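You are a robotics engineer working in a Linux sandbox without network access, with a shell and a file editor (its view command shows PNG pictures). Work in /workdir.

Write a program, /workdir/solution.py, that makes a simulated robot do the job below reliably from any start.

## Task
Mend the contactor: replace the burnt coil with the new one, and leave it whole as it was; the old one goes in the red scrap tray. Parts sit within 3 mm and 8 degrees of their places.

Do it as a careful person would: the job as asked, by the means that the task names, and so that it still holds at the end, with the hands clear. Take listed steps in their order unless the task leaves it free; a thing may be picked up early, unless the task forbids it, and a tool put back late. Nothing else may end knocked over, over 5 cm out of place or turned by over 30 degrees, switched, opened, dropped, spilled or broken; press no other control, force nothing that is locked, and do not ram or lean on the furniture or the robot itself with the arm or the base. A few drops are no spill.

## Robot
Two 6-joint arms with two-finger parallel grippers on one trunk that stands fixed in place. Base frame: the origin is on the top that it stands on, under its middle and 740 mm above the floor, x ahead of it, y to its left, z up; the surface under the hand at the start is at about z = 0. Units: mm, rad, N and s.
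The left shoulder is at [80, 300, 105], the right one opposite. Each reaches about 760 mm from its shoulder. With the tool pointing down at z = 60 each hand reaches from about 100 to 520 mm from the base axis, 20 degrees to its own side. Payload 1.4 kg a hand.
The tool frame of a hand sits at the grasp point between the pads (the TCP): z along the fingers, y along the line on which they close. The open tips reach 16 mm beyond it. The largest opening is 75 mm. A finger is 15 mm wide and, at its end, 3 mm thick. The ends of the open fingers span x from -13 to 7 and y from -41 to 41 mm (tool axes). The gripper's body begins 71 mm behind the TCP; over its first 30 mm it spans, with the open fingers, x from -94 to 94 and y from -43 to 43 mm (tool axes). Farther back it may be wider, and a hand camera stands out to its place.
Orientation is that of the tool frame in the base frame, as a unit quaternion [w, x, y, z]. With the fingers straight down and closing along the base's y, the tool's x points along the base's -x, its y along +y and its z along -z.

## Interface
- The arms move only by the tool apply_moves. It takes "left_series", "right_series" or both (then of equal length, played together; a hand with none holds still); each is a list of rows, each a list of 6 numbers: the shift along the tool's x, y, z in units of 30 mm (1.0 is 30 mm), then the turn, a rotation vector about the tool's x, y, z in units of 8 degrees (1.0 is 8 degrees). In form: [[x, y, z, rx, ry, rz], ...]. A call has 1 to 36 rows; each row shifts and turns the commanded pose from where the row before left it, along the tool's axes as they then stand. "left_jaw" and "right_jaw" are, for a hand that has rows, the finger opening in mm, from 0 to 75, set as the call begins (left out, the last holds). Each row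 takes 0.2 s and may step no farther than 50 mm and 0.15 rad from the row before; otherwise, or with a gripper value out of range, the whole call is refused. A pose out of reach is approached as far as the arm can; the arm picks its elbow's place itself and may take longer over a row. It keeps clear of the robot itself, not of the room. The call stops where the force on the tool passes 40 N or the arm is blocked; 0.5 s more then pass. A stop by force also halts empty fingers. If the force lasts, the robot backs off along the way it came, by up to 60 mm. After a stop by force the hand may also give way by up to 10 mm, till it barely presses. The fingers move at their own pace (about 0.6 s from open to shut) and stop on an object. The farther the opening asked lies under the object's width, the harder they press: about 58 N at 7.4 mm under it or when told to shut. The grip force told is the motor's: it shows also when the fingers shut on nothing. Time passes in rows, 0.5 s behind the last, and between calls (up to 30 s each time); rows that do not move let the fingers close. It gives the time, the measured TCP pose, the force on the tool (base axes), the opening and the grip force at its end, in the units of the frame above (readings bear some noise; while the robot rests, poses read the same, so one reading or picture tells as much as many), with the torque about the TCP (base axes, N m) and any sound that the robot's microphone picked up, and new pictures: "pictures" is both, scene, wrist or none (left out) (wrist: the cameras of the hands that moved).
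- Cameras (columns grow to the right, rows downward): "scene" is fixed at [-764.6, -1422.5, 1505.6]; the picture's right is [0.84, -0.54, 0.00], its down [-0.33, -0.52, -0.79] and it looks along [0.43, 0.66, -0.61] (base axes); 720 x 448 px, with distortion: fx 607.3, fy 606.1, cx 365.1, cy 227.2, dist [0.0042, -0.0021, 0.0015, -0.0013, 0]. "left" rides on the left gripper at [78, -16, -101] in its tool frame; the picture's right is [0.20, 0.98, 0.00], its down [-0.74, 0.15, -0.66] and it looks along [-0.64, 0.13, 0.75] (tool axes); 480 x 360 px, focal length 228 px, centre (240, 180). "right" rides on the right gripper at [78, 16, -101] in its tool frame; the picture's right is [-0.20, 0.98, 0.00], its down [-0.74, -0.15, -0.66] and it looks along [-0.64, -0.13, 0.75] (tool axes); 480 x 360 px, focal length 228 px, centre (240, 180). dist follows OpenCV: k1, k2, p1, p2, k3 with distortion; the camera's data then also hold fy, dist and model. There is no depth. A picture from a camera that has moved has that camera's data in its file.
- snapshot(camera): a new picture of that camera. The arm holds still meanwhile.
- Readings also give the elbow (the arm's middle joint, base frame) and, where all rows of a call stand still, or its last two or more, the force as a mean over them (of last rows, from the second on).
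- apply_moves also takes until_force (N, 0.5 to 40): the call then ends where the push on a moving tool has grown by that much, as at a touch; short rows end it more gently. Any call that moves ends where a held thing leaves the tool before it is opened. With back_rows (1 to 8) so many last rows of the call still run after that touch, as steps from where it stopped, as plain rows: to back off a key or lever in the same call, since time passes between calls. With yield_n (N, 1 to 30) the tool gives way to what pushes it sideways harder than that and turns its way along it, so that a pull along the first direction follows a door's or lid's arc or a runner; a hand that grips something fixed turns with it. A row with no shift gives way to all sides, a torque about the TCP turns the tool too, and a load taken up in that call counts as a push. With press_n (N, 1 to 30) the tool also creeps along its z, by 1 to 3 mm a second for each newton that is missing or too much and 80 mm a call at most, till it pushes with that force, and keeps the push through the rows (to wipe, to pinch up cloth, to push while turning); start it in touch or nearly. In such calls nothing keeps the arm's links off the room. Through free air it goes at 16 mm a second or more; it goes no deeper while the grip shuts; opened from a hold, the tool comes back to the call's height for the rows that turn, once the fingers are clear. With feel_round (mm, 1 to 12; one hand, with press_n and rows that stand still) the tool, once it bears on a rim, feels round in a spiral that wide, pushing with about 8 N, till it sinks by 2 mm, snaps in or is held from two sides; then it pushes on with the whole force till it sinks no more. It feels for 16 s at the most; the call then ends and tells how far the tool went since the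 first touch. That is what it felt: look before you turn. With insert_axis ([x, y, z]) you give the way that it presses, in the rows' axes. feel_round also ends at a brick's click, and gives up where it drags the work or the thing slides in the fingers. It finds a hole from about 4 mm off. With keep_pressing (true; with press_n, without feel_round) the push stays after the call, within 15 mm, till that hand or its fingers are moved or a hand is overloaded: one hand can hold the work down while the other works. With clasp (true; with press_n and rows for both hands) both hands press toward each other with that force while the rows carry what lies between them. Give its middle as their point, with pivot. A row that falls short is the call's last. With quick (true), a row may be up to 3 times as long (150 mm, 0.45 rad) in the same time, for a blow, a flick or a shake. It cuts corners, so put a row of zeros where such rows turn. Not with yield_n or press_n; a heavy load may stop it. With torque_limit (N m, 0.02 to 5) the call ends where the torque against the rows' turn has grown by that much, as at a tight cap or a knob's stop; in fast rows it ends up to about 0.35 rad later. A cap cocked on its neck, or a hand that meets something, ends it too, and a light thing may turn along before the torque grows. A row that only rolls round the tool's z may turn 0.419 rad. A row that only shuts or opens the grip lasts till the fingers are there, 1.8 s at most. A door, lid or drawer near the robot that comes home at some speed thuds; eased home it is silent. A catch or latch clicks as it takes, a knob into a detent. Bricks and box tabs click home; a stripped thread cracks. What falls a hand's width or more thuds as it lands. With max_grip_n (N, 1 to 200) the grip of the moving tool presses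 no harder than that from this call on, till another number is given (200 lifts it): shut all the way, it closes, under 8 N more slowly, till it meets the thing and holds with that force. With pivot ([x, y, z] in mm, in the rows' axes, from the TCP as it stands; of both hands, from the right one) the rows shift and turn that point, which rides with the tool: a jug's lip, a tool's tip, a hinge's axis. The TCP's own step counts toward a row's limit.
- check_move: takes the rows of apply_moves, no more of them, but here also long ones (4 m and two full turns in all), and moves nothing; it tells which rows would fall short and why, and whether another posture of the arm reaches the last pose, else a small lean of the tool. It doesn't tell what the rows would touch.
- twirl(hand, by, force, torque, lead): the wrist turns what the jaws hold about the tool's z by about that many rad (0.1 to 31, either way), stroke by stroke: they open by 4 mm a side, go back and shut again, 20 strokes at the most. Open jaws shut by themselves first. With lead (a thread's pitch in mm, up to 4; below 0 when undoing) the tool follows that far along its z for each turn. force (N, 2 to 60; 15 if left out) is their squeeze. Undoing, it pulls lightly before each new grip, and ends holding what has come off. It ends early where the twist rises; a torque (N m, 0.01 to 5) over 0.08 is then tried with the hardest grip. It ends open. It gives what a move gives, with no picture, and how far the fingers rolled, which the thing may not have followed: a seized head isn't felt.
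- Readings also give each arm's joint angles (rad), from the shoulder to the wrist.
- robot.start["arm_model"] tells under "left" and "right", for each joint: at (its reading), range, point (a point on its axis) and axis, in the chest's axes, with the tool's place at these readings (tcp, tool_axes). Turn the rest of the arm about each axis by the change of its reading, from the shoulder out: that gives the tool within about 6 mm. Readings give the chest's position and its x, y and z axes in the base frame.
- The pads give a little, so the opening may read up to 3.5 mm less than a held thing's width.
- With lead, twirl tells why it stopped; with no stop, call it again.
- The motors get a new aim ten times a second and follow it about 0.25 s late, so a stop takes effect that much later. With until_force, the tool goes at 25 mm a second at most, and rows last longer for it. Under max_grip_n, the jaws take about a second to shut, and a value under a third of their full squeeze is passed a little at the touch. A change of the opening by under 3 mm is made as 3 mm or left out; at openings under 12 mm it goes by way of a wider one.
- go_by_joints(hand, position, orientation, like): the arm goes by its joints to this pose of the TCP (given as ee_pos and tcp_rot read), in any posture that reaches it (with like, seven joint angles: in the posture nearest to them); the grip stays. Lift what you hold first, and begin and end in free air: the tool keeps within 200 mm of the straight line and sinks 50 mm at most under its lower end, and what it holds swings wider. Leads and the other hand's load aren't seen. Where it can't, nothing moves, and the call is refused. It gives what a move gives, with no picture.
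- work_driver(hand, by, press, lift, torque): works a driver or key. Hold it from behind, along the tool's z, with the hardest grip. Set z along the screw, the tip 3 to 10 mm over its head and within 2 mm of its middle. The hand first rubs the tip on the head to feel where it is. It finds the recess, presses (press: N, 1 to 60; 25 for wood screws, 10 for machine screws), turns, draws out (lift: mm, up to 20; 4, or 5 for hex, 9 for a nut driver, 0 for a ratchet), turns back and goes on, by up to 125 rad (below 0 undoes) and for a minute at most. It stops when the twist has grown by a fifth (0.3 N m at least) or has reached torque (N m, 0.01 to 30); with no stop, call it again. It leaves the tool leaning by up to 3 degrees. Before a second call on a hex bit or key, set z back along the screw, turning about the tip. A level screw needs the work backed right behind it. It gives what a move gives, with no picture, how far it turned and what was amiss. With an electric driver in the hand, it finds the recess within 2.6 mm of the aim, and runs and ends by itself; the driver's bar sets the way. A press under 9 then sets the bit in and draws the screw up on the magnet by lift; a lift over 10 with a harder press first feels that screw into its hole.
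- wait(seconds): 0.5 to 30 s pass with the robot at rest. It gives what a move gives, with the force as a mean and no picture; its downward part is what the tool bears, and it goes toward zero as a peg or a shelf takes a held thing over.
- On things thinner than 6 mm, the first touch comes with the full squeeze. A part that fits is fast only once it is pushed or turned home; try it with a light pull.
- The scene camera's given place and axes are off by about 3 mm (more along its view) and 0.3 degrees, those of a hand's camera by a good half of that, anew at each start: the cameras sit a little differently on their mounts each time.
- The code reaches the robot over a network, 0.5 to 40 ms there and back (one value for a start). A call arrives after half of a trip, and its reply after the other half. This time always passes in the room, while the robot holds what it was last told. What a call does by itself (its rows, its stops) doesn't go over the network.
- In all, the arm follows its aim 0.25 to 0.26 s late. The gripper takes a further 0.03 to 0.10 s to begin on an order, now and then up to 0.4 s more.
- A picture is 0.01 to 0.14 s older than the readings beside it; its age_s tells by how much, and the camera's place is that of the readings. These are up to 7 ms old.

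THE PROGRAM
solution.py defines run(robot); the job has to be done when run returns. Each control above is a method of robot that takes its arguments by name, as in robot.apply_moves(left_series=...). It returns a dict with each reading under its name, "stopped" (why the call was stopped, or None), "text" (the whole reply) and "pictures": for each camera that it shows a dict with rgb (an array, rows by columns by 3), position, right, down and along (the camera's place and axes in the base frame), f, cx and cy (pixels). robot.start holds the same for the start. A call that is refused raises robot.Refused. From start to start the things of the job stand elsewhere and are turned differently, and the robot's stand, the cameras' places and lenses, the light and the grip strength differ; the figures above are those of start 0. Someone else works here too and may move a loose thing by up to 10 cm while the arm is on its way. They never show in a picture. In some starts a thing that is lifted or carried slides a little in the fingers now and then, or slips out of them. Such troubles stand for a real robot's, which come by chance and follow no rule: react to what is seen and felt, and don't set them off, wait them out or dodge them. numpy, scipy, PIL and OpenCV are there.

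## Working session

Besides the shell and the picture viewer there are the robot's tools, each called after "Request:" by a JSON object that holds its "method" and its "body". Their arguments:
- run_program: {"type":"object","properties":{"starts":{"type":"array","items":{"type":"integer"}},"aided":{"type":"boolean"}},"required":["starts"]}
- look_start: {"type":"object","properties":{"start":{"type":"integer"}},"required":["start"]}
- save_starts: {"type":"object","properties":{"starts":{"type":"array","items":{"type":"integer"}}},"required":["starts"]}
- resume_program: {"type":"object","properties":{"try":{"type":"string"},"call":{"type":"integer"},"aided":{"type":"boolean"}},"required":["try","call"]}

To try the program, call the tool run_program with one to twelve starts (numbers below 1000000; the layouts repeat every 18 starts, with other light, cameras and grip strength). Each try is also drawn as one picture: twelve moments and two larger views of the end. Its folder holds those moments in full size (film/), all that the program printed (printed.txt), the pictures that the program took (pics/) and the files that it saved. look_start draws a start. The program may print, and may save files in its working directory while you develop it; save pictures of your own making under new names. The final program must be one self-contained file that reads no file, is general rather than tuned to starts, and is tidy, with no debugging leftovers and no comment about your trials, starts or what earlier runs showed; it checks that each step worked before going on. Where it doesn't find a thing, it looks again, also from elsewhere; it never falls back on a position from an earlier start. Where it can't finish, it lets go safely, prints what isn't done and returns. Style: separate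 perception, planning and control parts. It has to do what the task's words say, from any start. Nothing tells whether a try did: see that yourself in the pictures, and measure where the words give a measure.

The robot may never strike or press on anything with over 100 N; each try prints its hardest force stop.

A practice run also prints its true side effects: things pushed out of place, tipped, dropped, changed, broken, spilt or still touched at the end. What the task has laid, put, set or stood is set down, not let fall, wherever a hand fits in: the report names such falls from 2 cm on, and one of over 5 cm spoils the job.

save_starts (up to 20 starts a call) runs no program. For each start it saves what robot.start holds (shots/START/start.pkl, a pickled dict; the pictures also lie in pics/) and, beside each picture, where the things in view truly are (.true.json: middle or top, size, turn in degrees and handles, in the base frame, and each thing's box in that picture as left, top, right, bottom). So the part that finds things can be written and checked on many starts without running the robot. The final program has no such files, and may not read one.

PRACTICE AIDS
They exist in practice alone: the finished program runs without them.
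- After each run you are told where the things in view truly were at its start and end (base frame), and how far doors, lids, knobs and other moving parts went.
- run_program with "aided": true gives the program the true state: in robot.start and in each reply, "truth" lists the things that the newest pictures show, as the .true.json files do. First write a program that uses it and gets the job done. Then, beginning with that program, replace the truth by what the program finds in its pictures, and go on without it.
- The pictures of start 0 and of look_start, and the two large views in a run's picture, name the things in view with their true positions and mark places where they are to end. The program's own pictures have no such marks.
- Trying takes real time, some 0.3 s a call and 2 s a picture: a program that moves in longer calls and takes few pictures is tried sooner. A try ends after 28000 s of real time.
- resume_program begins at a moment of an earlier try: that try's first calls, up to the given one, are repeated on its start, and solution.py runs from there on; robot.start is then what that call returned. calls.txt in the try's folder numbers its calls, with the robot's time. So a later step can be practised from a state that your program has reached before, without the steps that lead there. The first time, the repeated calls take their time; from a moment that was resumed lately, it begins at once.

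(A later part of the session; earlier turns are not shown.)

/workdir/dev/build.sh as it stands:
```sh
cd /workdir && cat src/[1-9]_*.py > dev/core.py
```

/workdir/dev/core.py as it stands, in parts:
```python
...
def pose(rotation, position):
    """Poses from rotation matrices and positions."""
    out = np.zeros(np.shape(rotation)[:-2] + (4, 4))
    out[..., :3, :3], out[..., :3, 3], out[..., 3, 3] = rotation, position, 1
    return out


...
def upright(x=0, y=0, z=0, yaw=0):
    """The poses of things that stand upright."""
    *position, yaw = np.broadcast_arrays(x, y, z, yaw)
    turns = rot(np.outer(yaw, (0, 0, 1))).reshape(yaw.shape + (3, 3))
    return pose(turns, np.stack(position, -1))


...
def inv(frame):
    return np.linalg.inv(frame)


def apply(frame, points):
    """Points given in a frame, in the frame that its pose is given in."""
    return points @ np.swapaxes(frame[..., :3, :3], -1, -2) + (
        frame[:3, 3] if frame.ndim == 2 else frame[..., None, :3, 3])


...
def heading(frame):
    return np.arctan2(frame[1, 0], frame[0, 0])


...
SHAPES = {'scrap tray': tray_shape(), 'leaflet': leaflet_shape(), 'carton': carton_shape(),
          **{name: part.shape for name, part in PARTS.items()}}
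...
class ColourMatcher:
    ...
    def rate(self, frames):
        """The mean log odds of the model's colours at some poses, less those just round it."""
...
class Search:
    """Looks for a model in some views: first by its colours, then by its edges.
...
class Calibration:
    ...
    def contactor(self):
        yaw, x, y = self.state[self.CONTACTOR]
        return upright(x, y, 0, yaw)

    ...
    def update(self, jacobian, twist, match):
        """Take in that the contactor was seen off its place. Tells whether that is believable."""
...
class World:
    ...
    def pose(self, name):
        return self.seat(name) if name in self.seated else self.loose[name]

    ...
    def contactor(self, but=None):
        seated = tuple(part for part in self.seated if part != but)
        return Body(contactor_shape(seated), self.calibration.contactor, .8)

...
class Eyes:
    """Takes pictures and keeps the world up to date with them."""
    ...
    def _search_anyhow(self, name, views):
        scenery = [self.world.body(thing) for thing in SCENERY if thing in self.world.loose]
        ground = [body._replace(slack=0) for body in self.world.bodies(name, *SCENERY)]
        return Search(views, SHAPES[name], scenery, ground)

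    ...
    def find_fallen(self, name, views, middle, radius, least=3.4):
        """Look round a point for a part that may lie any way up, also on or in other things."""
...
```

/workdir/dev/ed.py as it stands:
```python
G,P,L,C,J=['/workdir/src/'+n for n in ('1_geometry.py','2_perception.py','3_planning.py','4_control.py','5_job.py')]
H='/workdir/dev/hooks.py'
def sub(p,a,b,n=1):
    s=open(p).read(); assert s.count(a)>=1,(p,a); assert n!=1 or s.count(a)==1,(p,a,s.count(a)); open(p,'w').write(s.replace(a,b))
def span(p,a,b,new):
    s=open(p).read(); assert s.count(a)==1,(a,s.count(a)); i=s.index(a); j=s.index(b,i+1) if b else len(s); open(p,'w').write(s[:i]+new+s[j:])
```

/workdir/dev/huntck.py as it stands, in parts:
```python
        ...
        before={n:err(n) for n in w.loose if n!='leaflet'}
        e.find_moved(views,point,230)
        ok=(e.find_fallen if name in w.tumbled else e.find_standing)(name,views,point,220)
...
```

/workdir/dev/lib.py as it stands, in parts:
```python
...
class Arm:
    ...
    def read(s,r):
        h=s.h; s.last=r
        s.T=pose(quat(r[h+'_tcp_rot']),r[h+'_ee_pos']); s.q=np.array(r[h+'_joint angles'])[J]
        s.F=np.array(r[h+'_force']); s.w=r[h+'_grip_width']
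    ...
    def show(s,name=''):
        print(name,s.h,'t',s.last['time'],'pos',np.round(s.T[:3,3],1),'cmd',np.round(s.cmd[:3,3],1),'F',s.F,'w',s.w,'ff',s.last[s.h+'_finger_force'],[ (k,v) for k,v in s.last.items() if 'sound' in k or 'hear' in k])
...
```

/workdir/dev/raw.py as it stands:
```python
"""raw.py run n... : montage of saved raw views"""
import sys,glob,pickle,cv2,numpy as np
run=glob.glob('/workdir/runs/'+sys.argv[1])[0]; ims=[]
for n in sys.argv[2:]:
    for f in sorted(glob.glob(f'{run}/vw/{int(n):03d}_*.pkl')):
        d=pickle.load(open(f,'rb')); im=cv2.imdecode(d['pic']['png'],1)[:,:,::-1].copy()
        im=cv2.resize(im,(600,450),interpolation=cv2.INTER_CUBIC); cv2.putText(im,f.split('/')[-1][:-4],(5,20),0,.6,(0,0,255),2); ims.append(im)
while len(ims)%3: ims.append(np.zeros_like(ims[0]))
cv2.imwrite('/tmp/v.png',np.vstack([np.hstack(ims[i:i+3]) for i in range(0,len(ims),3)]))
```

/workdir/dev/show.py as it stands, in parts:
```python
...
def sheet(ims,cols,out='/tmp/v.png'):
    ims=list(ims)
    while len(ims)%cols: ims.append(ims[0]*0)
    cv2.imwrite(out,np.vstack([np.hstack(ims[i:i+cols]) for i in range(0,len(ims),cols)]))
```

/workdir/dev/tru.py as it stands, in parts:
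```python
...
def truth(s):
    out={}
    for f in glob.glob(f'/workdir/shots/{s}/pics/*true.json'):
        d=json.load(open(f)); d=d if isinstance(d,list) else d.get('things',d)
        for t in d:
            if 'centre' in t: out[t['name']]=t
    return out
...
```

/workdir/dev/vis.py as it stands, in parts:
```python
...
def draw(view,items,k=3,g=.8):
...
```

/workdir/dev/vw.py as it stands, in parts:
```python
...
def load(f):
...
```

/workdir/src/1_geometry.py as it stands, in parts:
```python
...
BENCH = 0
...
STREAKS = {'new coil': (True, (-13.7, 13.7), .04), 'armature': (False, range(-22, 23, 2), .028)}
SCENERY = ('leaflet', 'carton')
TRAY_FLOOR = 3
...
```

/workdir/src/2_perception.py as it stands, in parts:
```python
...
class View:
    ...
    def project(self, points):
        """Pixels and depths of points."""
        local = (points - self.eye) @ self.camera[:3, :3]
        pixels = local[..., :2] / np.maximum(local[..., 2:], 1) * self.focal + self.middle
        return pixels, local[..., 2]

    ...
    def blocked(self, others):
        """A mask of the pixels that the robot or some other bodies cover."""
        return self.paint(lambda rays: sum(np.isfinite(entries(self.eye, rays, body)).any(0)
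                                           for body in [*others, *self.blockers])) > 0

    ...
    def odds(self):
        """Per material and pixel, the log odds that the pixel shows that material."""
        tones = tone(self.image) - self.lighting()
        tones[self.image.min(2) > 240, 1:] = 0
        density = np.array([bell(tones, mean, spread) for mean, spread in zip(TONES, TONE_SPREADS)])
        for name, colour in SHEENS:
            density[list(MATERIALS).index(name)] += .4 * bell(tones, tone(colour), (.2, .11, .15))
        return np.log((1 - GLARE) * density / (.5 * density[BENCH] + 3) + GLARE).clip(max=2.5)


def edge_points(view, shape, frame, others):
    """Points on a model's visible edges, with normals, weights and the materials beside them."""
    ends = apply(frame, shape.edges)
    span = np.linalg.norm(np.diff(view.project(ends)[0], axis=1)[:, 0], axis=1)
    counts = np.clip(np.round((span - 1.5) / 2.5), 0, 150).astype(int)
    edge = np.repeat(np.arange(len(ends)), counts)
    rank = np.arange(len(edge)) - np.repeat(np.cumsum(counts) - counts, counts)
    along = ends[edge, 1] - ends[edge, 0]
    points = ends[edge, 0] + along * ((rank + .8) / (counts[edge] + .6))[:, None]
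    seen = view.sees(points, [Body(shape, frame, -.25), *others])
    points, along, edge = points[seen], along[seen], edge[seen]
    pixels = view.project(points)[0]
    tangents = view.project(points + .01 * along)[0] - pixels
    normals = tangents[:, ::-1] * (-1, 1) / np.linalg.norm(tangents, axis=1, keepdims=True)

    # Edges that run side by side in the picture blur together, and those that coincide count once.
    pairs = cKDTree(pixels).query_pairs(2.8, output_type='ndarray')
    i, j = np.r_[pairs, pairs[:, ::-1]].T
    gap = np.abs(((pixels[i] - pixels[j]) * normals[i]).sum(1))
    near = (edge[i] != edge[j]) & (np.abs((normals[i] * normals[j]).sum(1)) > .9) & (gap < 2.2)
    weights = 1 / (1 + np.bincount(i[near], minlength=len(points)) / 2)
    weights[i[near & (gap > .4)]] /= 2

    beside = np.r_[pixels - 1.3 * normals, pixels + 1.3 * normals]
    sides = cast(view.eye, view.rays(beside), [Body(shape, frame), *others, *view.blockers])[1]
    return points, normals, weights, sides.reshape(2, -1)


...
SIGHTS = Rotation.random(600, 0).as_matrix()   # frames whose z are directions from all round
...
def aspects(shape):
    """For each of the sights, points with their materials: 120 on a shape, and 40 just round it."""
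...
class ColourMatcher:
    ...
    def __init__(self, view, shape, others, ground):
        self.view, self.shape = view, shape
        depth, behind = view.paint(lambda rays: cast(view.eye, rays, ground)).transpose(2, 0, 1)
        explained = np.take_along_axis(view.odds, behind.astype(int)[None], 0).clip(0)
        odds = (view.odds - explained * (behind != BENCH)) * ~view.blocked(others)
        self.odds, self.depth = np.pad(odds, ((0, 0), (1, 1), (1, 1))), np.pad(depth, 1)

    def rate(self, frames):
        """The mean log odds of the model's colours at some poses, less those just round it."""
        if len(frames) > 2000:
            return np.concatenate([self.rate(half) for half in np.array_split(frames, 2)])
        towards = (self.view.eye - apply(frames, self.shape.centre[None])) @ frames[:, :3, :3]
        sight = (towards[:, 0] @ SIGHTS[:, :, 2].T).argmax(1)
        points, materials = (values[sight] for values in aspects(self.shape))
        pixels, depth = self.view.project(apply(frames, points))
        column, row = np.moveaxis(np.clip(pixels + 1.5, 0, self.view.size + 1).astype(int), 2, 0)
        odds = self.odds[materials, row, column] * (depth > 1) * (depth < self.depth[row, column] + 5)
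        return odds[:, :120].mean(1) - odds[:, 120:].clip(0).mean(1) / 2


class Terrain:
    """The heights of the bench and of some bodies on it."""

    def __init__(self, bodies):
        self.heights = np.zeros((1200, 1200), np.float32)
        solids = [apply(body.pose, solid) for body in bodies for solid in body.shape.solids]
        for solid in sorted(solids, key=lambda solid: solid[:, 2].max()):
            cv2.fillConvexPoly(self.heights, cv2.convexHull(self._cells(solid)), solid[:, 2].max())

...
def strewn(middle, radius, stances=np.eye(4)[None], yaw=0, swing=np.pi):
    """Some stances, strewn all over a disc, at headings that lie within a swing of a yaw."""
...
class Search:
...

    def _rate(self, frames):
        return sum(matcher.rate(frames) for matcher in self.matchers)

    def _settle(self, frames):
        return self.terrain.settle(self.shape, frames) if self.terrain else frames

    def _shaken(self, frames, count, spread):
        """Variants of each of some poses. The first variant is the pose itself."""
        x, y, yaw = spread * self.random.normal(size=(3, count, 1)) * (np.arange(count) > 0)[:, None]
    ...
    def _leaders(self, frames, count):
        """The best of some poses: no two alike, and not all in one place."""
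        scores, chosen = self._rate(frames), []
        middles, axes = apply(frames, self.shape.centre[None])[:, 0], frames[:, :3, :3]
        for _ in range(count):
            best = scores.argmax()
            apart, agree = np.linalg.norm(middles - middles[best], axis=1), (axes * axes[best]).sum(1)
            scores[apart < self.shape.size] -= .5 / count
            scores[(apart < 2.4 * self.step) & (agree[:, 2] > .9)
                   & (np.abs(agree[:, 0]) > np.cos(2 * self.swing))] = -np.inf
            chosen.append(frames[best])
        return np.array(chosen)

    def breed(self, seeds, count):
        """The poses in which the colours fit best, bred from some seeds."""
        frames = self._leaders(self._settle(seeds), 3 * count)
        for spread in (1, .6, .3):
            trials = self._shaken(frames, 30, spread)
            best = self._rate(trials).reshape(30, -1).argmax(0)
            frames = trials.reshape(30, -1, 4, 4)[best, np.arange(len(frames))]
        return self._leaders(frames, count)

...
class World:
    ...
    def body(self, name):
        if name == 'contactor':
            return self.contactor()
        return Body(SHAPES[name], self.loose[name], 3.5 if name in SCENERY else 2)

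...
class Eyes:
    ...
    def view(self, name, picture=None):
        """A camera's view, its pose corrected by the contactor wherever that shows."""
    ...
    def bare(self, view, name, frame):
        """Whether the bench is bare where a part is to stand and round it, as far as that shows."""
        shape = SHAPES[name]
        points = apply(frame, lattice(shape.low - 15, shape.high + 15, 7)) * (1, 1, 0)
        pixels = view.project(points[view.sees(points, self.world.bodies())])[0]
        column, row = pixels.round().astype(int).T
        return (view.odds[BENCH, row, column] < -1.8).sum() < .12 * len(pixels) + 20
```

View /tmp/v1.png

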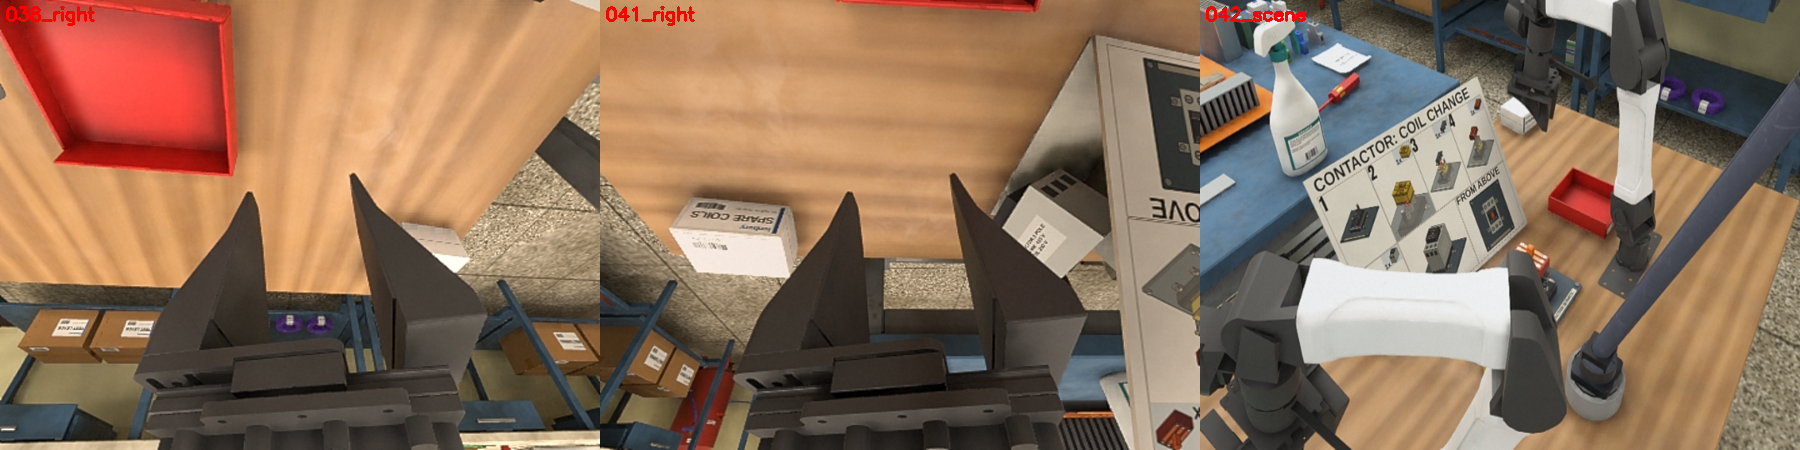

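```bash
cd /workdir/dev; cat > t.py <<'E'
from ed import *
sub(P,"3.5 if name in SCENERY else 2)","SCENERY.get(name, 2))")
sub(G,"SCENERY = ('leaflet', 'carton')","SCENERY = {'leaflet': 3.5, 'carton': 18}   # things that are not handled, and their slack")
E
python t.py; sh build.sh; export OMP_NUM_THREADS=1 OPENBLAS_NUM_THREADS=1; python huntck.py 027_start66 > /tmp/b.txt &  for r in 027_start54 027_start58 027_start68; do grep -n "TROUBLE" ../runs/$r/log.txt; done; wait; cat /tmp/b.txt; cat lg ar; python raw.py 026_start36 66 69 70 74 79 85
```

```text
227:[ 89 t 189.1]          TROUBLE Trouble('the armature slipped out of the fingers')
334:[125 t 279.8]        TROUBLE Trouble('the place for the armature is not free')
412:[151 t 338.7]      TROUBLE Trouble('the fingers met something on their way round the armature')
817:[294 t 616.2]          TROUBLE Trouble('the contact carrier slipped out of the fingers')
227:[ 91 t 195.8]          TROUBLE Trouble('the armature slipped out of the fingers')
367:[139 t 310.6]      TROUBLE Trouble('the fingers met something on their way round the armature')
87:[ 37 t  95.6]          TROUBLE Trouble('the cover slipped out of the fingers')
148:[ 58 t 171.1]      TROUBLE Trouble('the cover does not show between the fingers')
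372:[141 t 353.6]          TROUBLE Trouble('the armature slipped out of the fingers')
027_start66 89 armature True m3.5 q0.43 err 7 tilt 180/180  | ew coil 2>4 carrier 1>2 19s
027_start66 114 armature True m4.7 q0.46 err 3 tilt 180/180  | ap tray 8>7 23s
027_start66 162 armature True m4.5 q0.38 err 391 tilt 91/180 CARTON | 18s
#!/bin/sh
# lg run from to : log lines between two call numbers
d=/workdir/runs/$1
awk -v a=$2 -v b=$3 '/^\[/{n=substr($0,2,index($0," t")-2)+0} n>=a&&n<=b' $d/log.txt | grep -v -E "snapshot|^ *(File|~|\^|try:|self\.|return)|> (go|nudge|travel|park|look_at)" | sed -E 's/ +/ /g; s/ t ?[0-9.]+\]/]/; s/ C=.*//; s/anchored=/a=/; s/ \{.until_force.: ([0-9]+)\}/ uf\1/' | cut -c1-${4:-200}
#!/bin/sh
# ar run [k] [before] [after] [width]: the log round the k-th trouble
d=/workdir/runs/$1
n=$(grep TROUBLE $d/log.txt | sed -n ${2:-1}p | sed -E 's/^\[ *([0-9]+).*/\1/')
/workdir/dev/lg $1 $((n-${3:-3})) $((n+${4:-14})) ${5:-190} | grep -v -E "> (rise|feel_down|set_down|feasible|carry|release|grasp|take|bring|back_off|approach)| view |50 None"
```

View /tmp/v.png

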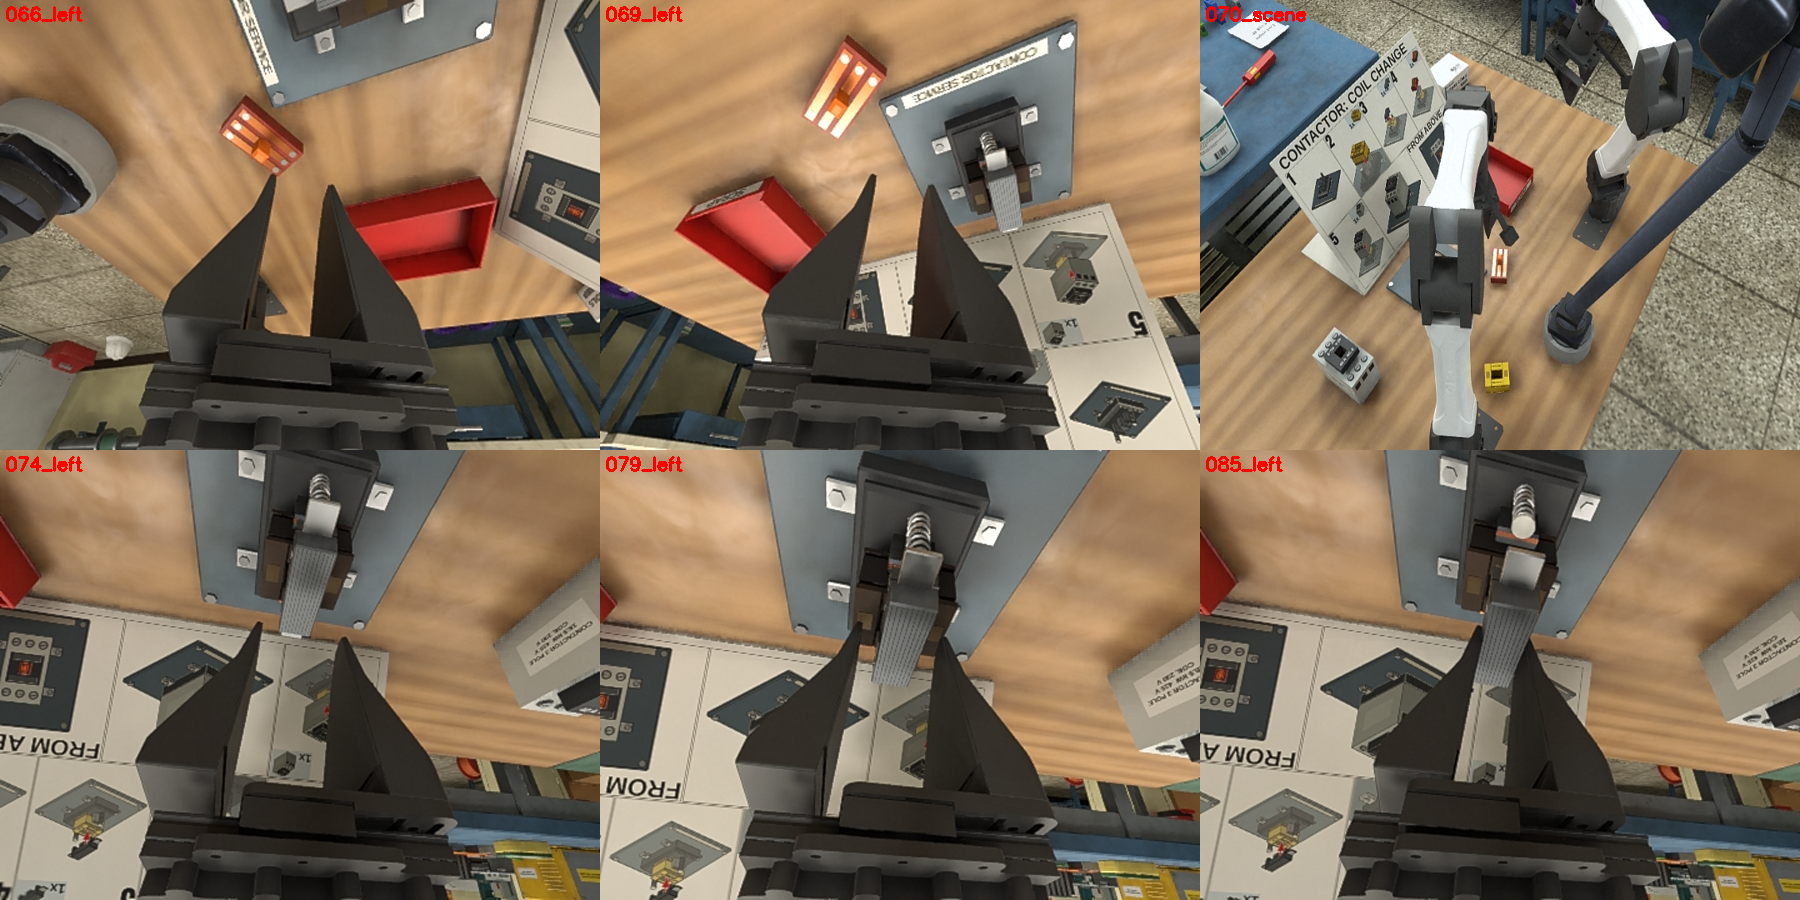

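```bash
cd /workdir/dev; cat > t3.py <<'E'
import pickle,sys,glob,re,time,numpy as np
import core as c, vw, show
from core import *
np.set_printoptions(precision=1,suppress=True,linewidth=200)
num=lambda f:int(f.split('/')[-1].split('_')[0])
_loc=Search.locate
def loc(s,*a,**k):
    r=_loc(s,*a,**k); print('  locate',[n for n,v in SHAPES.items() if v is s.shape],f'm{r.merit:.1f} s{r.score:.1f} q{r.match.quality:.2f} n{r.match.support:.0f}',apply(r.match.pose,s.shape.centre),r.match.pose[2,:3],f'{np.degrees(heading(r.match.pose)):.0f}'); return r
Search.locate=loc
for run,n,name in (('026_start36',70,'contact carrier'),('027_start66',169,'armature')):
    d='/workdir/runs/'+run; F=sorted(glob.glob(d+'/vw/*.pkl'),key=num)
    fs=[f for f in F if n-9<num(f)<=n][-3:]
    V=[vw.load(f) for f in fs]; w=V[-1][1]; views=[V[-1][0]]+[v[0] for v in V[:-1]][::-1]; truth={}
    for v in V: truth.update(v[3])
    C=pickle.load(open(fs[-1],'rb'))['C']; t=truth[vw.NAMES.get(name,name)]; print(t,w.lost,w.tumbled)
    T=w.calibration.contactor@inv(C)@upright(*t['centre'][:2],0,np.radians(t['yaw']+90))
    e=Eyes(None,w,{}); s=e._search_anyhow(name,views)
    print('true rate',[m.rate(T[None]) for m in s.matchers],[v.anchored for v in views])
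    e.find_fallen(name,views,w.lost[name][:3,3],220)
E
export OMP_NUM_THREADS=1 OPENBLAS_NUM_THREADS=1; python t3.py; ./ar 027_start54 3 10 0; ./ar 027_start58 2 10 0; ./ar 027_start68 2 10 0
```

```text
{'name': 'contact carrier', 'centre': [196.0, -47.0, 20.0], 'size': [36.0, 68.0, 40.0], 'yaw': -152.0, 'tilt': 0, 'foot_top_z': [0.0, 40.0]} {'contact carrier': array([[  0.6,   0.8,   0. , 230. ],
       [ -0.8,   0.6,  -0. , -22.5],
       [ -0. ,  -0. ,   1. ,  92.4],
       [  0. ,   0. ,   0. ,   1. ]])} {'contact carrier'}
true rate [array([0.4], dtype=float32), array([0.9], dtype=float32), array([1.3], dtype=float32)] [False, True, True]
  locate ['contact carrier'] m1.8 s0.0 q0.37 n121 [427.8 -71.   18.6] [ 0.6  0.  -0.8] -113
{'name': 'steel armature', 'centre': [277.0, -251.0, 12.0], 'size': [20.0, 88.0, 23.0], 'yaw': 177.0, 'tilt': 180, 'foot_top_z': [0.0, 23.0]} {'armature': array([[   0.1,   -1. ,   -0. ,  496.9],
       [   1. ,    0.1,   -0.1, -539.1],
       [   0.1,   -0. ,    1. ,   -0.8],
       [   0. ,    0. ,    0. ,    1. ]])} {'armature'}
true rate [array([1.], dtype=float32), array([0.], dtype=float32), array([0.], dtype=float32)] [True, False, False]
  locate ['armature'] m4.5 s4.6 q0.36 n259 [ 522.2 -524.5    9.4] [-0.   1.   0.1] 174
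  locate ['carton'] m6.1 s5.3 q0.64 n424 [ 527.1 -569.4   25.6] [-0.  0.  1.] 84
  locate ['armature'] m4.5 s2.9 q0.38 n214 [ 629.7 -422.1    9.5] [ 0.  1. -0.] 174
[142] move right 4r d=[0. 0. 0.] {'right_jaw': 75.0} -> [164.2 -66.6 64.7] F[ 0. -0.3 -0.3] w75.0 g0.1 
[143] move right 21r d=[31.87 20. 8.64] -> [153.2 -78.2 58.4] F[0.6 0. 0.6] w75.0 g0.0 
[144] locate armature fallen r30 merit 5.3 score 2.43 q 0.52 n 320 [179.14 -56.29 9.92] yaw -60.5 tilt 89.9 up [-0.01 1. 0. ] ERR [-1. -0.8 -0.1] yaw 0.2 3.0s
[146] move right 5r d=[ 5.89 -0.8 7.32] -> [154.2 -78.1 48.1] F[0.1 0.7 1.3] w75.0 g0.0 
[147] move right 5r d=[ 4.3 -0.25 7.7 ] -> [156.4 -77.3 39.1] F[-0.7 0.7 0.4] w75.0 g0.1 
[148] refine armature q 0.52 n 187 rel [-0.15 -0.1 -0. ] [0.41 0.92 0.88] ERR [-1.1 -0.8 0.1] yaw -0.7
[149] move right 6r d=[6.03 0.45 8.06] -> [156.6 -76.9 27.8] F[1. 0.2 0.8] w75.0 g0.0 
[150] move right 5r d=[5.63 0.24 6.53] -> [158.5 -74.2 24.5] F[-1.2 -2.1 5.1] w75.0 g0.0 
[151] move right 4r d=[3.21 0.03 3.83] -> [160.3 -70.7 23.7] F[-0.7 -1. 5.3] w75.0 g0.0 
[151] TROUBLE Trouble('the fingers met something on their way round the armature')
[151] > recover
[130] move right 10r d=[21.69 -0.68 1.26] -> [160.9 40.2 67.5] F[ 0.3 -0.9 0.5] w75.0 g0.0 
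[131] locate armature fallen r30 merit 4.7 score 2.14 q 0.47 n 361 [169.91 64.42 10.15] yaw -30.3 tilt 89.7 up [ 0. 1. -0.01] ERR [2.4 1.3 0.1] yaw -0.5 3.8s
[133] move right 6r d=[7.27 0.02 7.98] -> [159.9 39.9 55.1] F[ 0.2 -0.9 0.5] w75.0 g0.1 
[134] move right 6r d=[ 6.78 -0.58 8.26] -> [160.6 39.3 43.3] F[-0.5 -0.7 0.6] w75.0 g0.1 
[135] refine armature q 0.58 n 188 rel [-0.53 0.89 0.26] [ 0.9 -0.22 0.35] ERR [1.5 1.1 0.8] yaw -0.8
[136] move right 5r d=[-9.01 -0.32 -6.07] -> [161. 39.7 46.7] F[ 0.4 -0.4 -0.6] w75.0 g0.1 
[137] move right 7r d=[15.14 0.49 12.27] -> [161.6 41.7 37.1] F[0.2 0.4 1.4] w75.0 g0.0 
[138] move right 6r d=[ 8.46 -0.31 8.08] -> [162.5 44.9 30.3] F[ 0. -0.1 1.9] w75.0 g0.0 
[139] move right 4r d=[3.38 0.16 3.68] -> [163.5 48.1 29.8] F[-0.1 -0.8 3.7] w75.0 g0.1 
[139] TROUBLE Trouble('the fingers met something on their way round the armature')
[139] > recover
[ 48] move right 9r d=[127.45 -33.4 -56.75] -> [ 210.6 -401.8 184.7] F[ 0.8 -0.4 -0.2] w47.5 g0.2 
[ 50] move left 4r d=[0. 0. 0.] {'left_jaw': 62.0} -> [212.7 405.7 186.2] F[ 0. -0.6 0. ] w61.9 g0.0 
[ 51] move left 36r d=[-246.02 -567.3 256.83] -> [ 287.7 -168.1 190. ] F[-1.3 2.9 -2.3] w61.9 g0.0 
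[ 52] move left 2r d=[ 3.73 -4.81 6.84] -> [ 284.1 -172.6 184.2] F[-1. 1. 0.2] w61.9 g0.2 
[ 53] locate cover fallen r61 merit 5.2 score 3.84 q 0.48 n 622 [ 329. -255.04 22.11] yaw -151.8 tilt 88.3 up [0. 1. 0.03] ERR [-2.1 -3.7 -6.6] yaw 0.3 8.2s
[ 55] move left 11r d=[45.15 16.49 69.72] -> [ 293.5 -173.7 100.4] F[ 0.7 -0.6 1.4] w61.9 g0.1 
[ 56] move left 7r d=[ 6.79 -5.97 8.16] -> [ 290.4 -175.2 92.2] F[-0.5 0.2 0.5] w61.9 g0.1 
[ 57] move left 7r d=[5.29 7.52 8. ] -> [ 292.5 -174.2 84. ] F[-0.2 -0.5 0.7] w61.9 g0.1 
[ 58] refine cover q 0.13 n 247 rel [ 2.32 -0.34 -1.56] [ 1.79 -2.04 1.29] ERR [73.5 62. -3.9] yaw 6.2
[ 58] TROUBLE Trouble('the cover does not show between the fingers')
[ 58] > recover
```

```bash
cd /workdir/dev; cat > t.py <<'E'
from ed import *
sub(P,"""        odds = (view.odds - explained * (behind != BENCH)) * ~view.blocked(others)
        self.odds, self.depth = np.pad(odds, ((0, 0), (1, 1), (1, 1))), np.pad(depth, 1)
""","""        shown = ~view.blocked(others)
        odds = (view.odds - explained * (behind != BENCH)) * shown
        self.odds, self.depth = np.pad(odds, ((0, 0), (1, 1), (1, 1))), np.pad(depth, 1)
        self.foreign = np.pad(shown & (behind == BENCH) & ~view.benchlike & bool(ground), 1)
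""")
sub(P,"""        return odds[:, :120].mean(1) - odds[:, 120:].clip(0).mean(1) / 2
""","""        off_the_bench = (3 * self.foreign[row, column][:, 120:].mean(1) - 1.5).clip(0)
        return odds[:, :120].mean(1) - odds[:, 120:].clip(0).mean(1) / 2 - off_the_bench
""")
sub(P,""".clip(max=2.5)
""",""".clip(max=2.5)

    @property
    def benchlike(self):
        \"\"\"A mask of the pixels that may show the bench.\"\"\"
        return self.odds[BENCH] > -1.8
""")
sub(P,"(view.odds[BENCH, row, column] < -1.8).sum()","(~view.benchlike[row, column]).sum()")
E
python t.py; sh build.sh; cat >> t3.py <<'E'
    if name=='armature': break
    seeds=strewn(w.lost[name][:3,3] if name in w.lost else T[:3,3],220,SHAPES[name].distinct_stances); f=s._settle(seeds); r=s._rate(f); print(len(f),np.isnan(r).sum(),np.sort(r)[-5:])
    k=np.linalg.norm(f[:,:2,3]-T[:2,3],axis=1)<15; print(k.sum(),np.sort(r[k])[-5:],np.sort(s._rate(seeds[k]))[-5:])
    b=s.breed(seeds,14); print(s._rate(b),b[:,:3,3]); print({n:p[:3,3] for n,p in w.loose.items()})
E
export OMP_NUM_THREADS=1 OPENBLAS_NUM_THREADS=1; python t3.py
```

```text
{'name': 'contact carrier', 'centre': [196.0, -47.0, 20.0], 'size': [36.0, 68.0, 40.0], 'yaw': -152.0, 'tilt': 0, 'foot_top_z': [0.0, 40.0]} {'contact carrier': array([[  0.6,   0.8,   0. , 230. ],
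       [ -0.8,   0.6,  -0. , -22.5],
       [ -0. ,  -0. ,   1. ,  92.4],
       [  0. ,   0. ,   0. ,   1. ]])} {'contact carrier'}
true rate [array([0.4]), array([0.9]), array([1.3])] [False, True, True]
  locate ['contact carrier'] m1.8 s0.0 q0.37 n121 [427.8 -71.   18.6] [ 0.6  0.  -0.8] -113
23711 0 [0. 0. 0. 0. 0.]
103 [-0.7 -0.6 -0.6 -0.5 -0.3] [-0.7 -0.6 -0.6 -0.5 -0.3]
[0. 0. 0. 0. 0. 0. 0. 0. 0. 0. 0. 0. 0. 0.] [[ 138.9  149.6   18. ]
 [ 460.7   26.4   34. ]
 [ 184.7  186.     0. ]
 [ 455.   -44.5   25.2]
 [  13.1  -11.4   34. ]
 [ 163.8  117.    34. ]
 [ 430.3 -160.7   66.4]
 [ 131.7  160.2   62.5]
 [ 433.9   36.7   38.5]
 [ 189.3  180.8   38.5]
 [ 436.2  -54.3   34.6]
 [   5.6   -1.7   25.2]
 [ 436.9 -153.4   39. ]
 [ 449.4   26.    34.6]]
{'leaflet': array([521.4, -46.4,   0. ]), 'scrap tray': array([ 331.6, -221.1,   -4.9]), 'new coil': array([ 88.4, 156.9,  -0.7]), 'cover': array([341.4, 290.3,   0.9])}
{'name': 'steel armature', 'centre': [277.0, -251.0, 12.0], 'size': [20.0, 88.0, 23.0], 'yaw': 177.0, 'tilt': 180, 'foot_top_z': [0.0, 23.0]} {'armature': array([[   0.1,   -1. ,   -0. ,  496.9],
       [   1. ,    0.1,   -0.1, -539.1],
       [   0.1,   -0. ,    1. ,   -0.8],
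       [   0. ,    0. ,    0. ,    1. ]])} {'armature'}
true rate [array([1.]), array([0.]), array([0.])] [True, False, False]
  locate ['armature'] m4.3 s4.7 q0.34 n243 [ 528.5 -518.9   14.2] [-0.   1.  -0.1] 175
  locate ['carton'] m6.1 s5.2 q0.64 n424 [ 527.1 -569.4   25.6] [-0. -0. -1.] 84
  locate ['armature'] m4.5 s2.9 q0.38 n214 [ 629.7 -422.1    9.5] [ 0.  1. -0.] 174
```

```bash
cd /workdir/dev; cat > t.py <<'E'
from ed import *
span(P,"    def rate(self, frames):","class Terrain",'''    def rate(self, frames):
        """For some poses: the mean log odds of the model's colours, less those just round it, and
        the share of the model that shows."""
        if len(frames) > 2000:
            return np.hstack([self.rate(half) for half in np.array_split(frames, 2)])
        towards = (self.view.eye - apply(frames, self.shape.centre[None])) @ frames[:, :3, :3]
        sight = (towards[:, 0] @ SIGHTS[:, :, 2].T).argmax(1)
        points, materials = (values[sight] for values in aspects(self.shape))
        pixels, depth = self.view.project(apply(frames, points))
        column, row = np.moveaxis(np.clip(pixels + 1.5, 0, self.view.size + 1).astype(int), 2, 0)
        shows = (depth > 5) & (depth < self.depth[row, column] + 5)
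        odds = self.odds[materials, row, column] * shows
        off_the_bench = (3 * self.foreign[row, column][:, 120:].mean(1) - 1.5).clip(0)
        return np.array([odds[:, :120].mean(1) - odds[:, 120:].clip(0).mean(1) / 2 - off_the_bench,
                         shows[:, :120].mean(1)])


''')
sub(P,"""        odds = (view.odds - explained * (behind != BENCH)) * shown
        self.odds, self.depth = np.pad(odds, ((0, 0), (1, 1), (1, 1))), np.pad(depth, 1)
""","""        self.odds = np.pad(view.odds - explained * (behind != BENCH), ((0, 0), (1, 1), (1, 1)))
        self.depth = np.pad(np.where(shown, depth, 0), 1)
""")
sub(P,"""    def _rate(self, frames):
        return sum(matcher.rate(frames) for matcher in self.matchers)
""",'''    def _rate(self, frames):
        return sum(matcher.rate(frames)[0] for matcher in self.matchers)

    def _promise(self, frames):
        """Like their rates, but poses that hardly show in any view are not worth following up."""
        rates, shares = sum(matcher.rate(frames) for matcher in self.matchers)
        return rates - 6 * (.5 - shares).clip(0)
''')
sub(P,"scores, chosen = self._rate(frames), []","scores, chosen = self._promise(frames), []")
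sub(P,"best = self._rate(trials)","best = self._promise(trials)")
E
python t.py; sh build.sh; python - <<'E'
s=open('t3.py').read()
s=s[:s.index("    if name=='armature': break")]+"""    if name in w.loose: ims+=[cv2.resize(show.draw(v,[(SHAPES[name],w.loose[name],[])],2),(640,480)) for v in views]
show.sheet(ims,3)
"""
open('t3.py','w').write(s.replace("Search.locate=loc","Search.locate=loc; ims=[]"))
E
export OMP_NUM_THREADS=1 OPENBLAS_NUM_THREADS=1; python t3.py | grep -v "^   \{5\}"
```

```text
{'name': 'contact carrier', 'centre': [196.0, -47.0, 20.0], 'size': [36.0, 68.0, 40.0], 'yaw': -152.0, 'tilt': 0, 'foot_top_z': [0.0, 40.0]} {'contact carrier': array([[  0.6,   0.8,   0. , 230. ],
true rate [array([[0.4],
  locate ['contact carrier'] m6.5 s3.1 q0.72 n487 [205.7 -46.2  22. ] [-0.  0.  1.] 119
{'name': 'steel armature', 'centre': [277.0, -251.0, 12.0], 'size': [20.0, 88.0, 23.0], 'yaw': 177.0, 'tilt': 180, 'foot_top_z': [0.0, 23.0]} {'armature': array([[   0.1,   -1. ,   -0. ,  496.9],
true rate [array([[1. ],
  locate ['armature'] m4.3 s4.7 q0.34 n243 [ 528.5 -518.9   14.2] [-0.   1.  -0.1] 175
  locate ['carton'] m6.1 s5.2 q0.64 n424 [ 527.1 -569.4   25.6] [-0. -0. -1.] 84
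  locate ['armature'] m4.5 s2.9 q0.38 n214 [ 629.7 -422.1    9.5] [ 0.  1. -0.] 174
```

View /tmp/v.png

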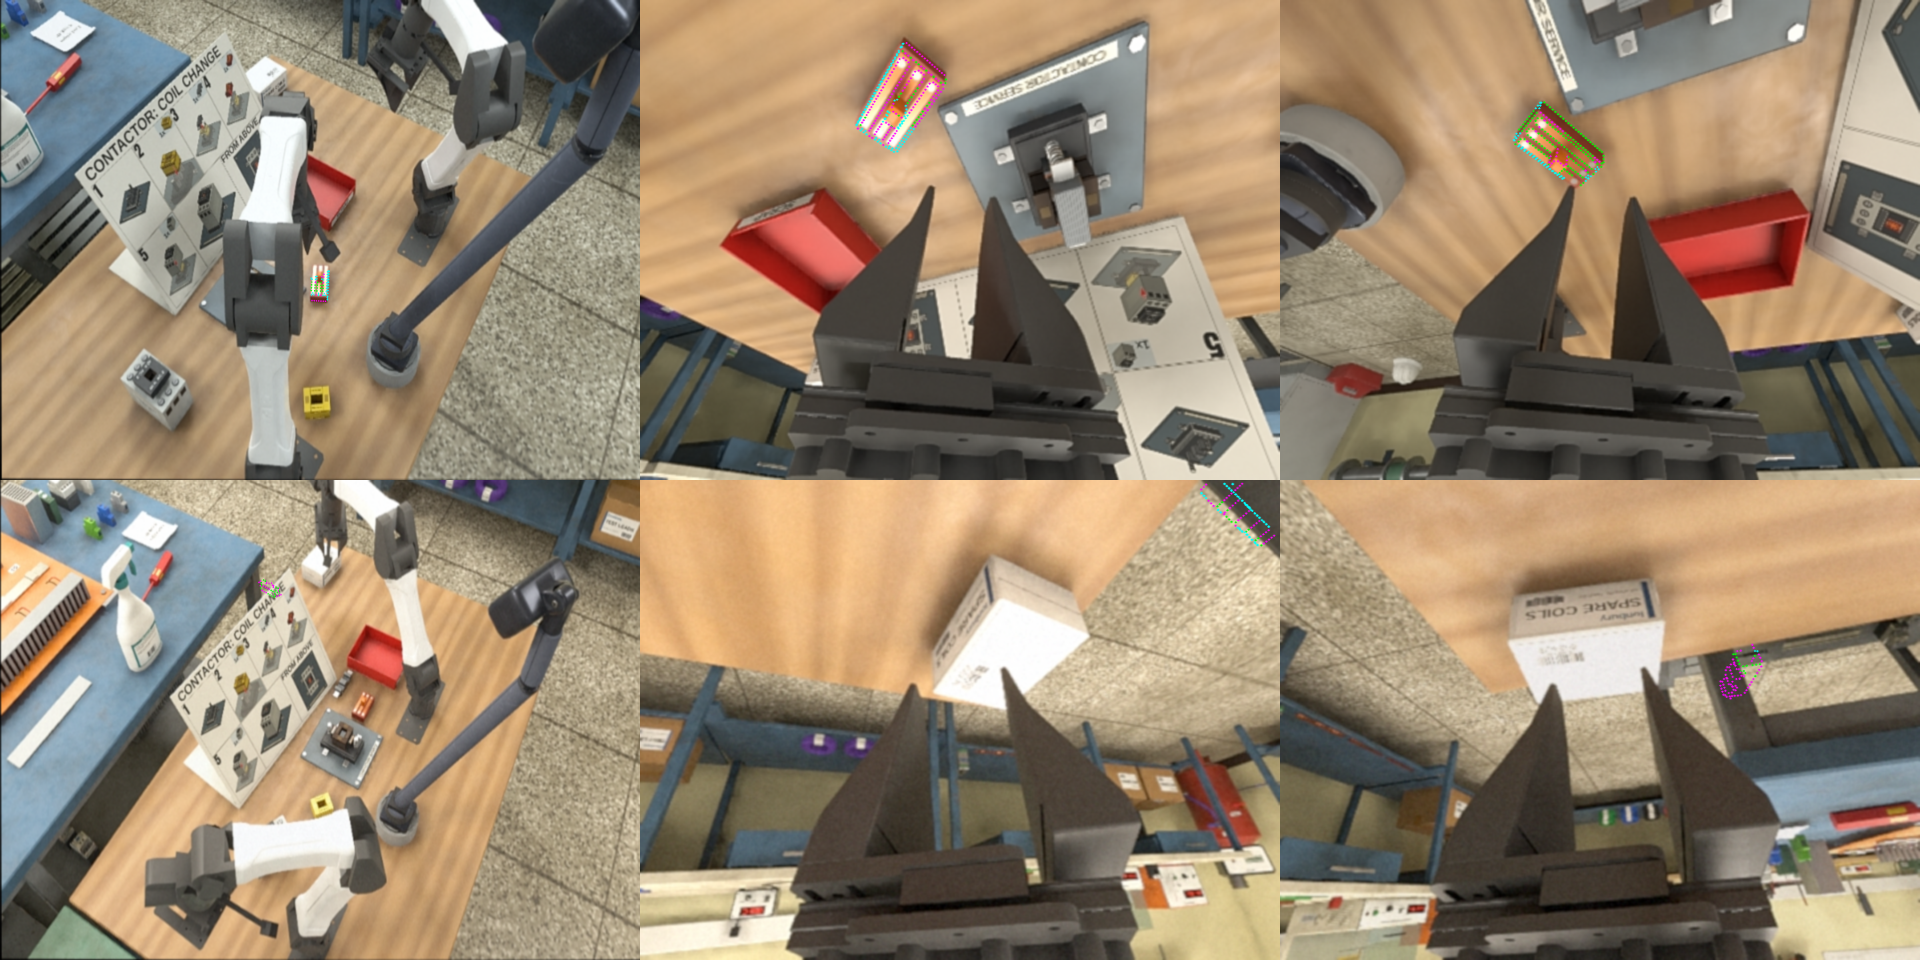

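```bash
cd /workdir/dev; cat > t.py <<'E'
from ed import *
span(P,"\n    @property\n    def benchlike","\n\ndef edge_points","")
sub(P,"(~view.benchlike[row, column]).sum()","(view.odds[BENCH, row, column] < -1.8).sum()")
sub(P,"np.pad(shown & (behind == BENCH) & ~view.benchlike & bool(ground), 1)","np.pad((behind == BENCH) & (view.odds[BENCH] < .2) & bool(ground), 1)")
sub(P,"(3 * self.foreign[row, column][:, 120:].mean(1) - 1.5).clip(0)","((4 * self.foreign[row, column] - 2) * shows)[:, 120:].mean(1).clip(0)")
sub(P,"""        shown = ~view.blocked(others)
""","")
sub(P,"np.where(shown, depth, 0)","np.where(view.blocked(others), 0, depth)")
E
python t.py; sh build.sh; export OMP_NUM_THREADS=1 OPENBLAS_NUM_THREADS=1; sed -i 's/^        e.find_moved(views,point,230)/        if "-m" in sys.argv: e.find_moved(views,point,230)/' huntck.py; python huntck.py '026*' > /tmp/a.txt & python huntck.py '027*' > /tmp/b.txt; wait; cat /tmp/a.txt /tmp/b.txt
```

```text
026_start19 97 cover True m6.3 q0.67 err 4 tilt 91/90  | 28s
026_start19 157 cover True m5.8 q0.58 err 3 tilt 90/90  | 18s
026_start19 210 armature True m6.0 q0.66 err 1 tilt 2/0  | 11s
026_start22 69 contact carrier True m5.4 q0.57 err 2 tilt 0/0  | 14s
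026_start22 185 armature True m5.5 q0.56 err 2 tilt 180/180  | 9s
026_start22 520 armature True m5.6 q0.56 err 1 tilt 177/177  | 12s
026_start23 140 new coil True m5.2 q0.50 err 2 tilt 1/0  | 21s
026_start23 230 contact carrier True m6.4 q0.68 err 3 tilt 1/0  | 16s
026_start23 256 contact carrier True m6.3 q0.67 err 2 tilt 1/0  | 15s
026_start26 35 cover True m5.6 q0.54 err 2 tilt 180/180  | 28s
026_start27 142 new coil True m5.0 q0.57 err 2 tilt 178/180  | 21s
026_start30 35 cover True m4.0 q0.43 err 227 tilt 91/142 CARTON | 31s
026_start31 89 armature True m5.6 q0.57 err 1 tilt 180/180  | 10s
026_start31 148 armature True m5.9 q0.62 err 1 tilt 180/180  | 8s
026_start34 114 burnt coil True m5.2 q0.53 err 4 tilt 0/0  | 15s
026_start34 158 burnt coil True m5.3 q0.53 err 2 tilt 180/0  | 18s
026_start34 182 burnt coil True m5.3 q0.52 err 4 tilt 0/0  | 19s
026_start36 63 contact carrier True m6.5 q0.72 err 3 tilt 1/0  | 15s
026_start36 221 contact carrier True m6.3 q0.69 err 1 tilt 0/0  | 15s
026_start43 193 armature True m5.9 q0.63 err 1 tilt 180/180  | 12s
026_start43 285 armature True m6.1 q0.67 err ?  | 11s
026_start50 206 armature True m6.1 q0.65 err 1 tilt 0/0  | 14s
026_start50 317 contact carrier True m6.2 q0.66 err 0 tilt 0/0  | 14s
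027_start54 92 armature True m5.9 q0.64 err 2 tilt 84/81  | 15s
027_start54 154 armature True m5.4 q0.55 err 0 tilt 90/90  | 11s
027_start54 297 contact carrier True m6.4 q0.72 err 2 tilt 0/0  | 13s
027_start55 147 new coil True m5.8 q0.60 err 3 tilt 0/0  | 18s
027_start55 173 new coil True m6.1 q0.64 err 0 tilt 90/90  | 19s
027_start58 94 armature True m5.1 q0.49 err 2 tilt 90/90  | 11s
027_start58 142 armature True m5.4 q0.55 err 3 tilt 90/90  | 11s
027_start59 38 cover True m6.7 q0.75 err 4 tilt 1/0  | 30s
027_start59 162 burnt coil True m5.6 q0.58 err 8 tilt 1/0  | 13s
027_start61 66 contact carrier True m6.4 q0.69 err 1 tilt 0/0  | 13s
027_start61 149 new coil True m5.6 q0.58 err 4 tilt 1/0  | 17s
027_start62 169 armature True m5.4 q0.54 err 4 tilt 180/174  | 12s
027_start62 196 armature True m4.7 q0.42 err 1 tilt 174/90  | 13s
027_start65 5 new coil True m5.2 q0.55 err 3 tilt 0/0  | 3s
027_start65 118 burnt coil True m5.6 q0.64 err 1 tilt 1/0  | 14s
027_start65 176 new coil True m3.9 q0.48 err 1 tilt 0/0  | 20s
027_start66 89 armature True m3.5 q0.43 err 7 tilt 180/180  | 12s
027_start66 114 armature True m4.7 q0.46 err 3 tilt 180/180  | 12s
027_start66 162 armature True m4.4 q0.36 err 383 tilt 180/180 CARTON | 16s
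027_start68 40 cover True m6.5 q0.70 err 8 tilt 89/89  | 25s
027_start68 61 cover True m7.1 q0.80 err 2 tilt 90/90  | 25s
027_start68 144 armature True m5.8 q0.61 err 4 tilt 0/0  | 13s
027_start69 105 burnt coil True m4.7 q0.46 err 5 tilt 93/90  | 17s
027_start69 131 new coil True m5.6 q0.57 err 3 tilt 169/169  | 24s
027_start70 63 contact carrier True m6.1 q0.66 err 5 tilt 124/124  | 17s
027_start70 400 cover True m5.8 q0.60 err 5 tilt 179/180  | 22s
027_start71 141 new coil True m5.4 q0.53 err 1 tilt 0/0  | 20s
027_start71 168 new coil True m5.6 q0.57 err 1 tilt 0/0  | 20s
```

```bash
cd /workdir/dev; sed -i "s/(('026_start36',70,'contact carrier'),/(('027_start62',203,'armature'),/" t3.py; export OMP_NUM_THREADS=1 OPENBLAS_NUM_THREADS=1; python t3.py | grep -v "^   \{5\}"
```

```text
{'name': 'steel armature', 'centre': [306.0, -246.0, 10.0], 'size': [20.0, 88.0, 23.0], 'yaw': -23.0, 'tilt': 90, 'foot_top_z': [0.0, 20.0]} {'armature': array([[   0.4,   -0.9,   -0.2,  309.5],
true rate [array([[1.1],
  locate ['armature'] m4.7 s3.0 q0.42 n228 [ 317.3 -245.3   11.2] [-0.   0.1 -1. ] -114
  locate ['carton'] m-9.0 s-9.0 q0.00 n0 [ 0.  0. 25.] [0. 0. 1.] 0
{'name': 'steel armature', 'centre': [277.0, -251.0, 12.0], 'size': [20.0, 88.0, 23.0], 'yaw': 177.0, 'tilt': 180, 'foot_top_z': [0.0, 23.0]} {'armature': array([[   0.1,   -1. ,   -0. ,  496.9],
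true rate [array([[1. ],
  locate ['armature'] m5.1 s3.9 q0.47 n285 [ 499.6 -542.5   11.4] [ 0.  0. -1.] 85
  locate ['carton'] m6.1 s5.2 q0.64 n424 [ 527.1 -569.4   25.6] [-0. -0. -1.] 84
  locate ['armature'] m4.4 s2.7 q0.36 n239 [ 611.4 -440.5   11.5] [-0. -0.  1.] 68
```

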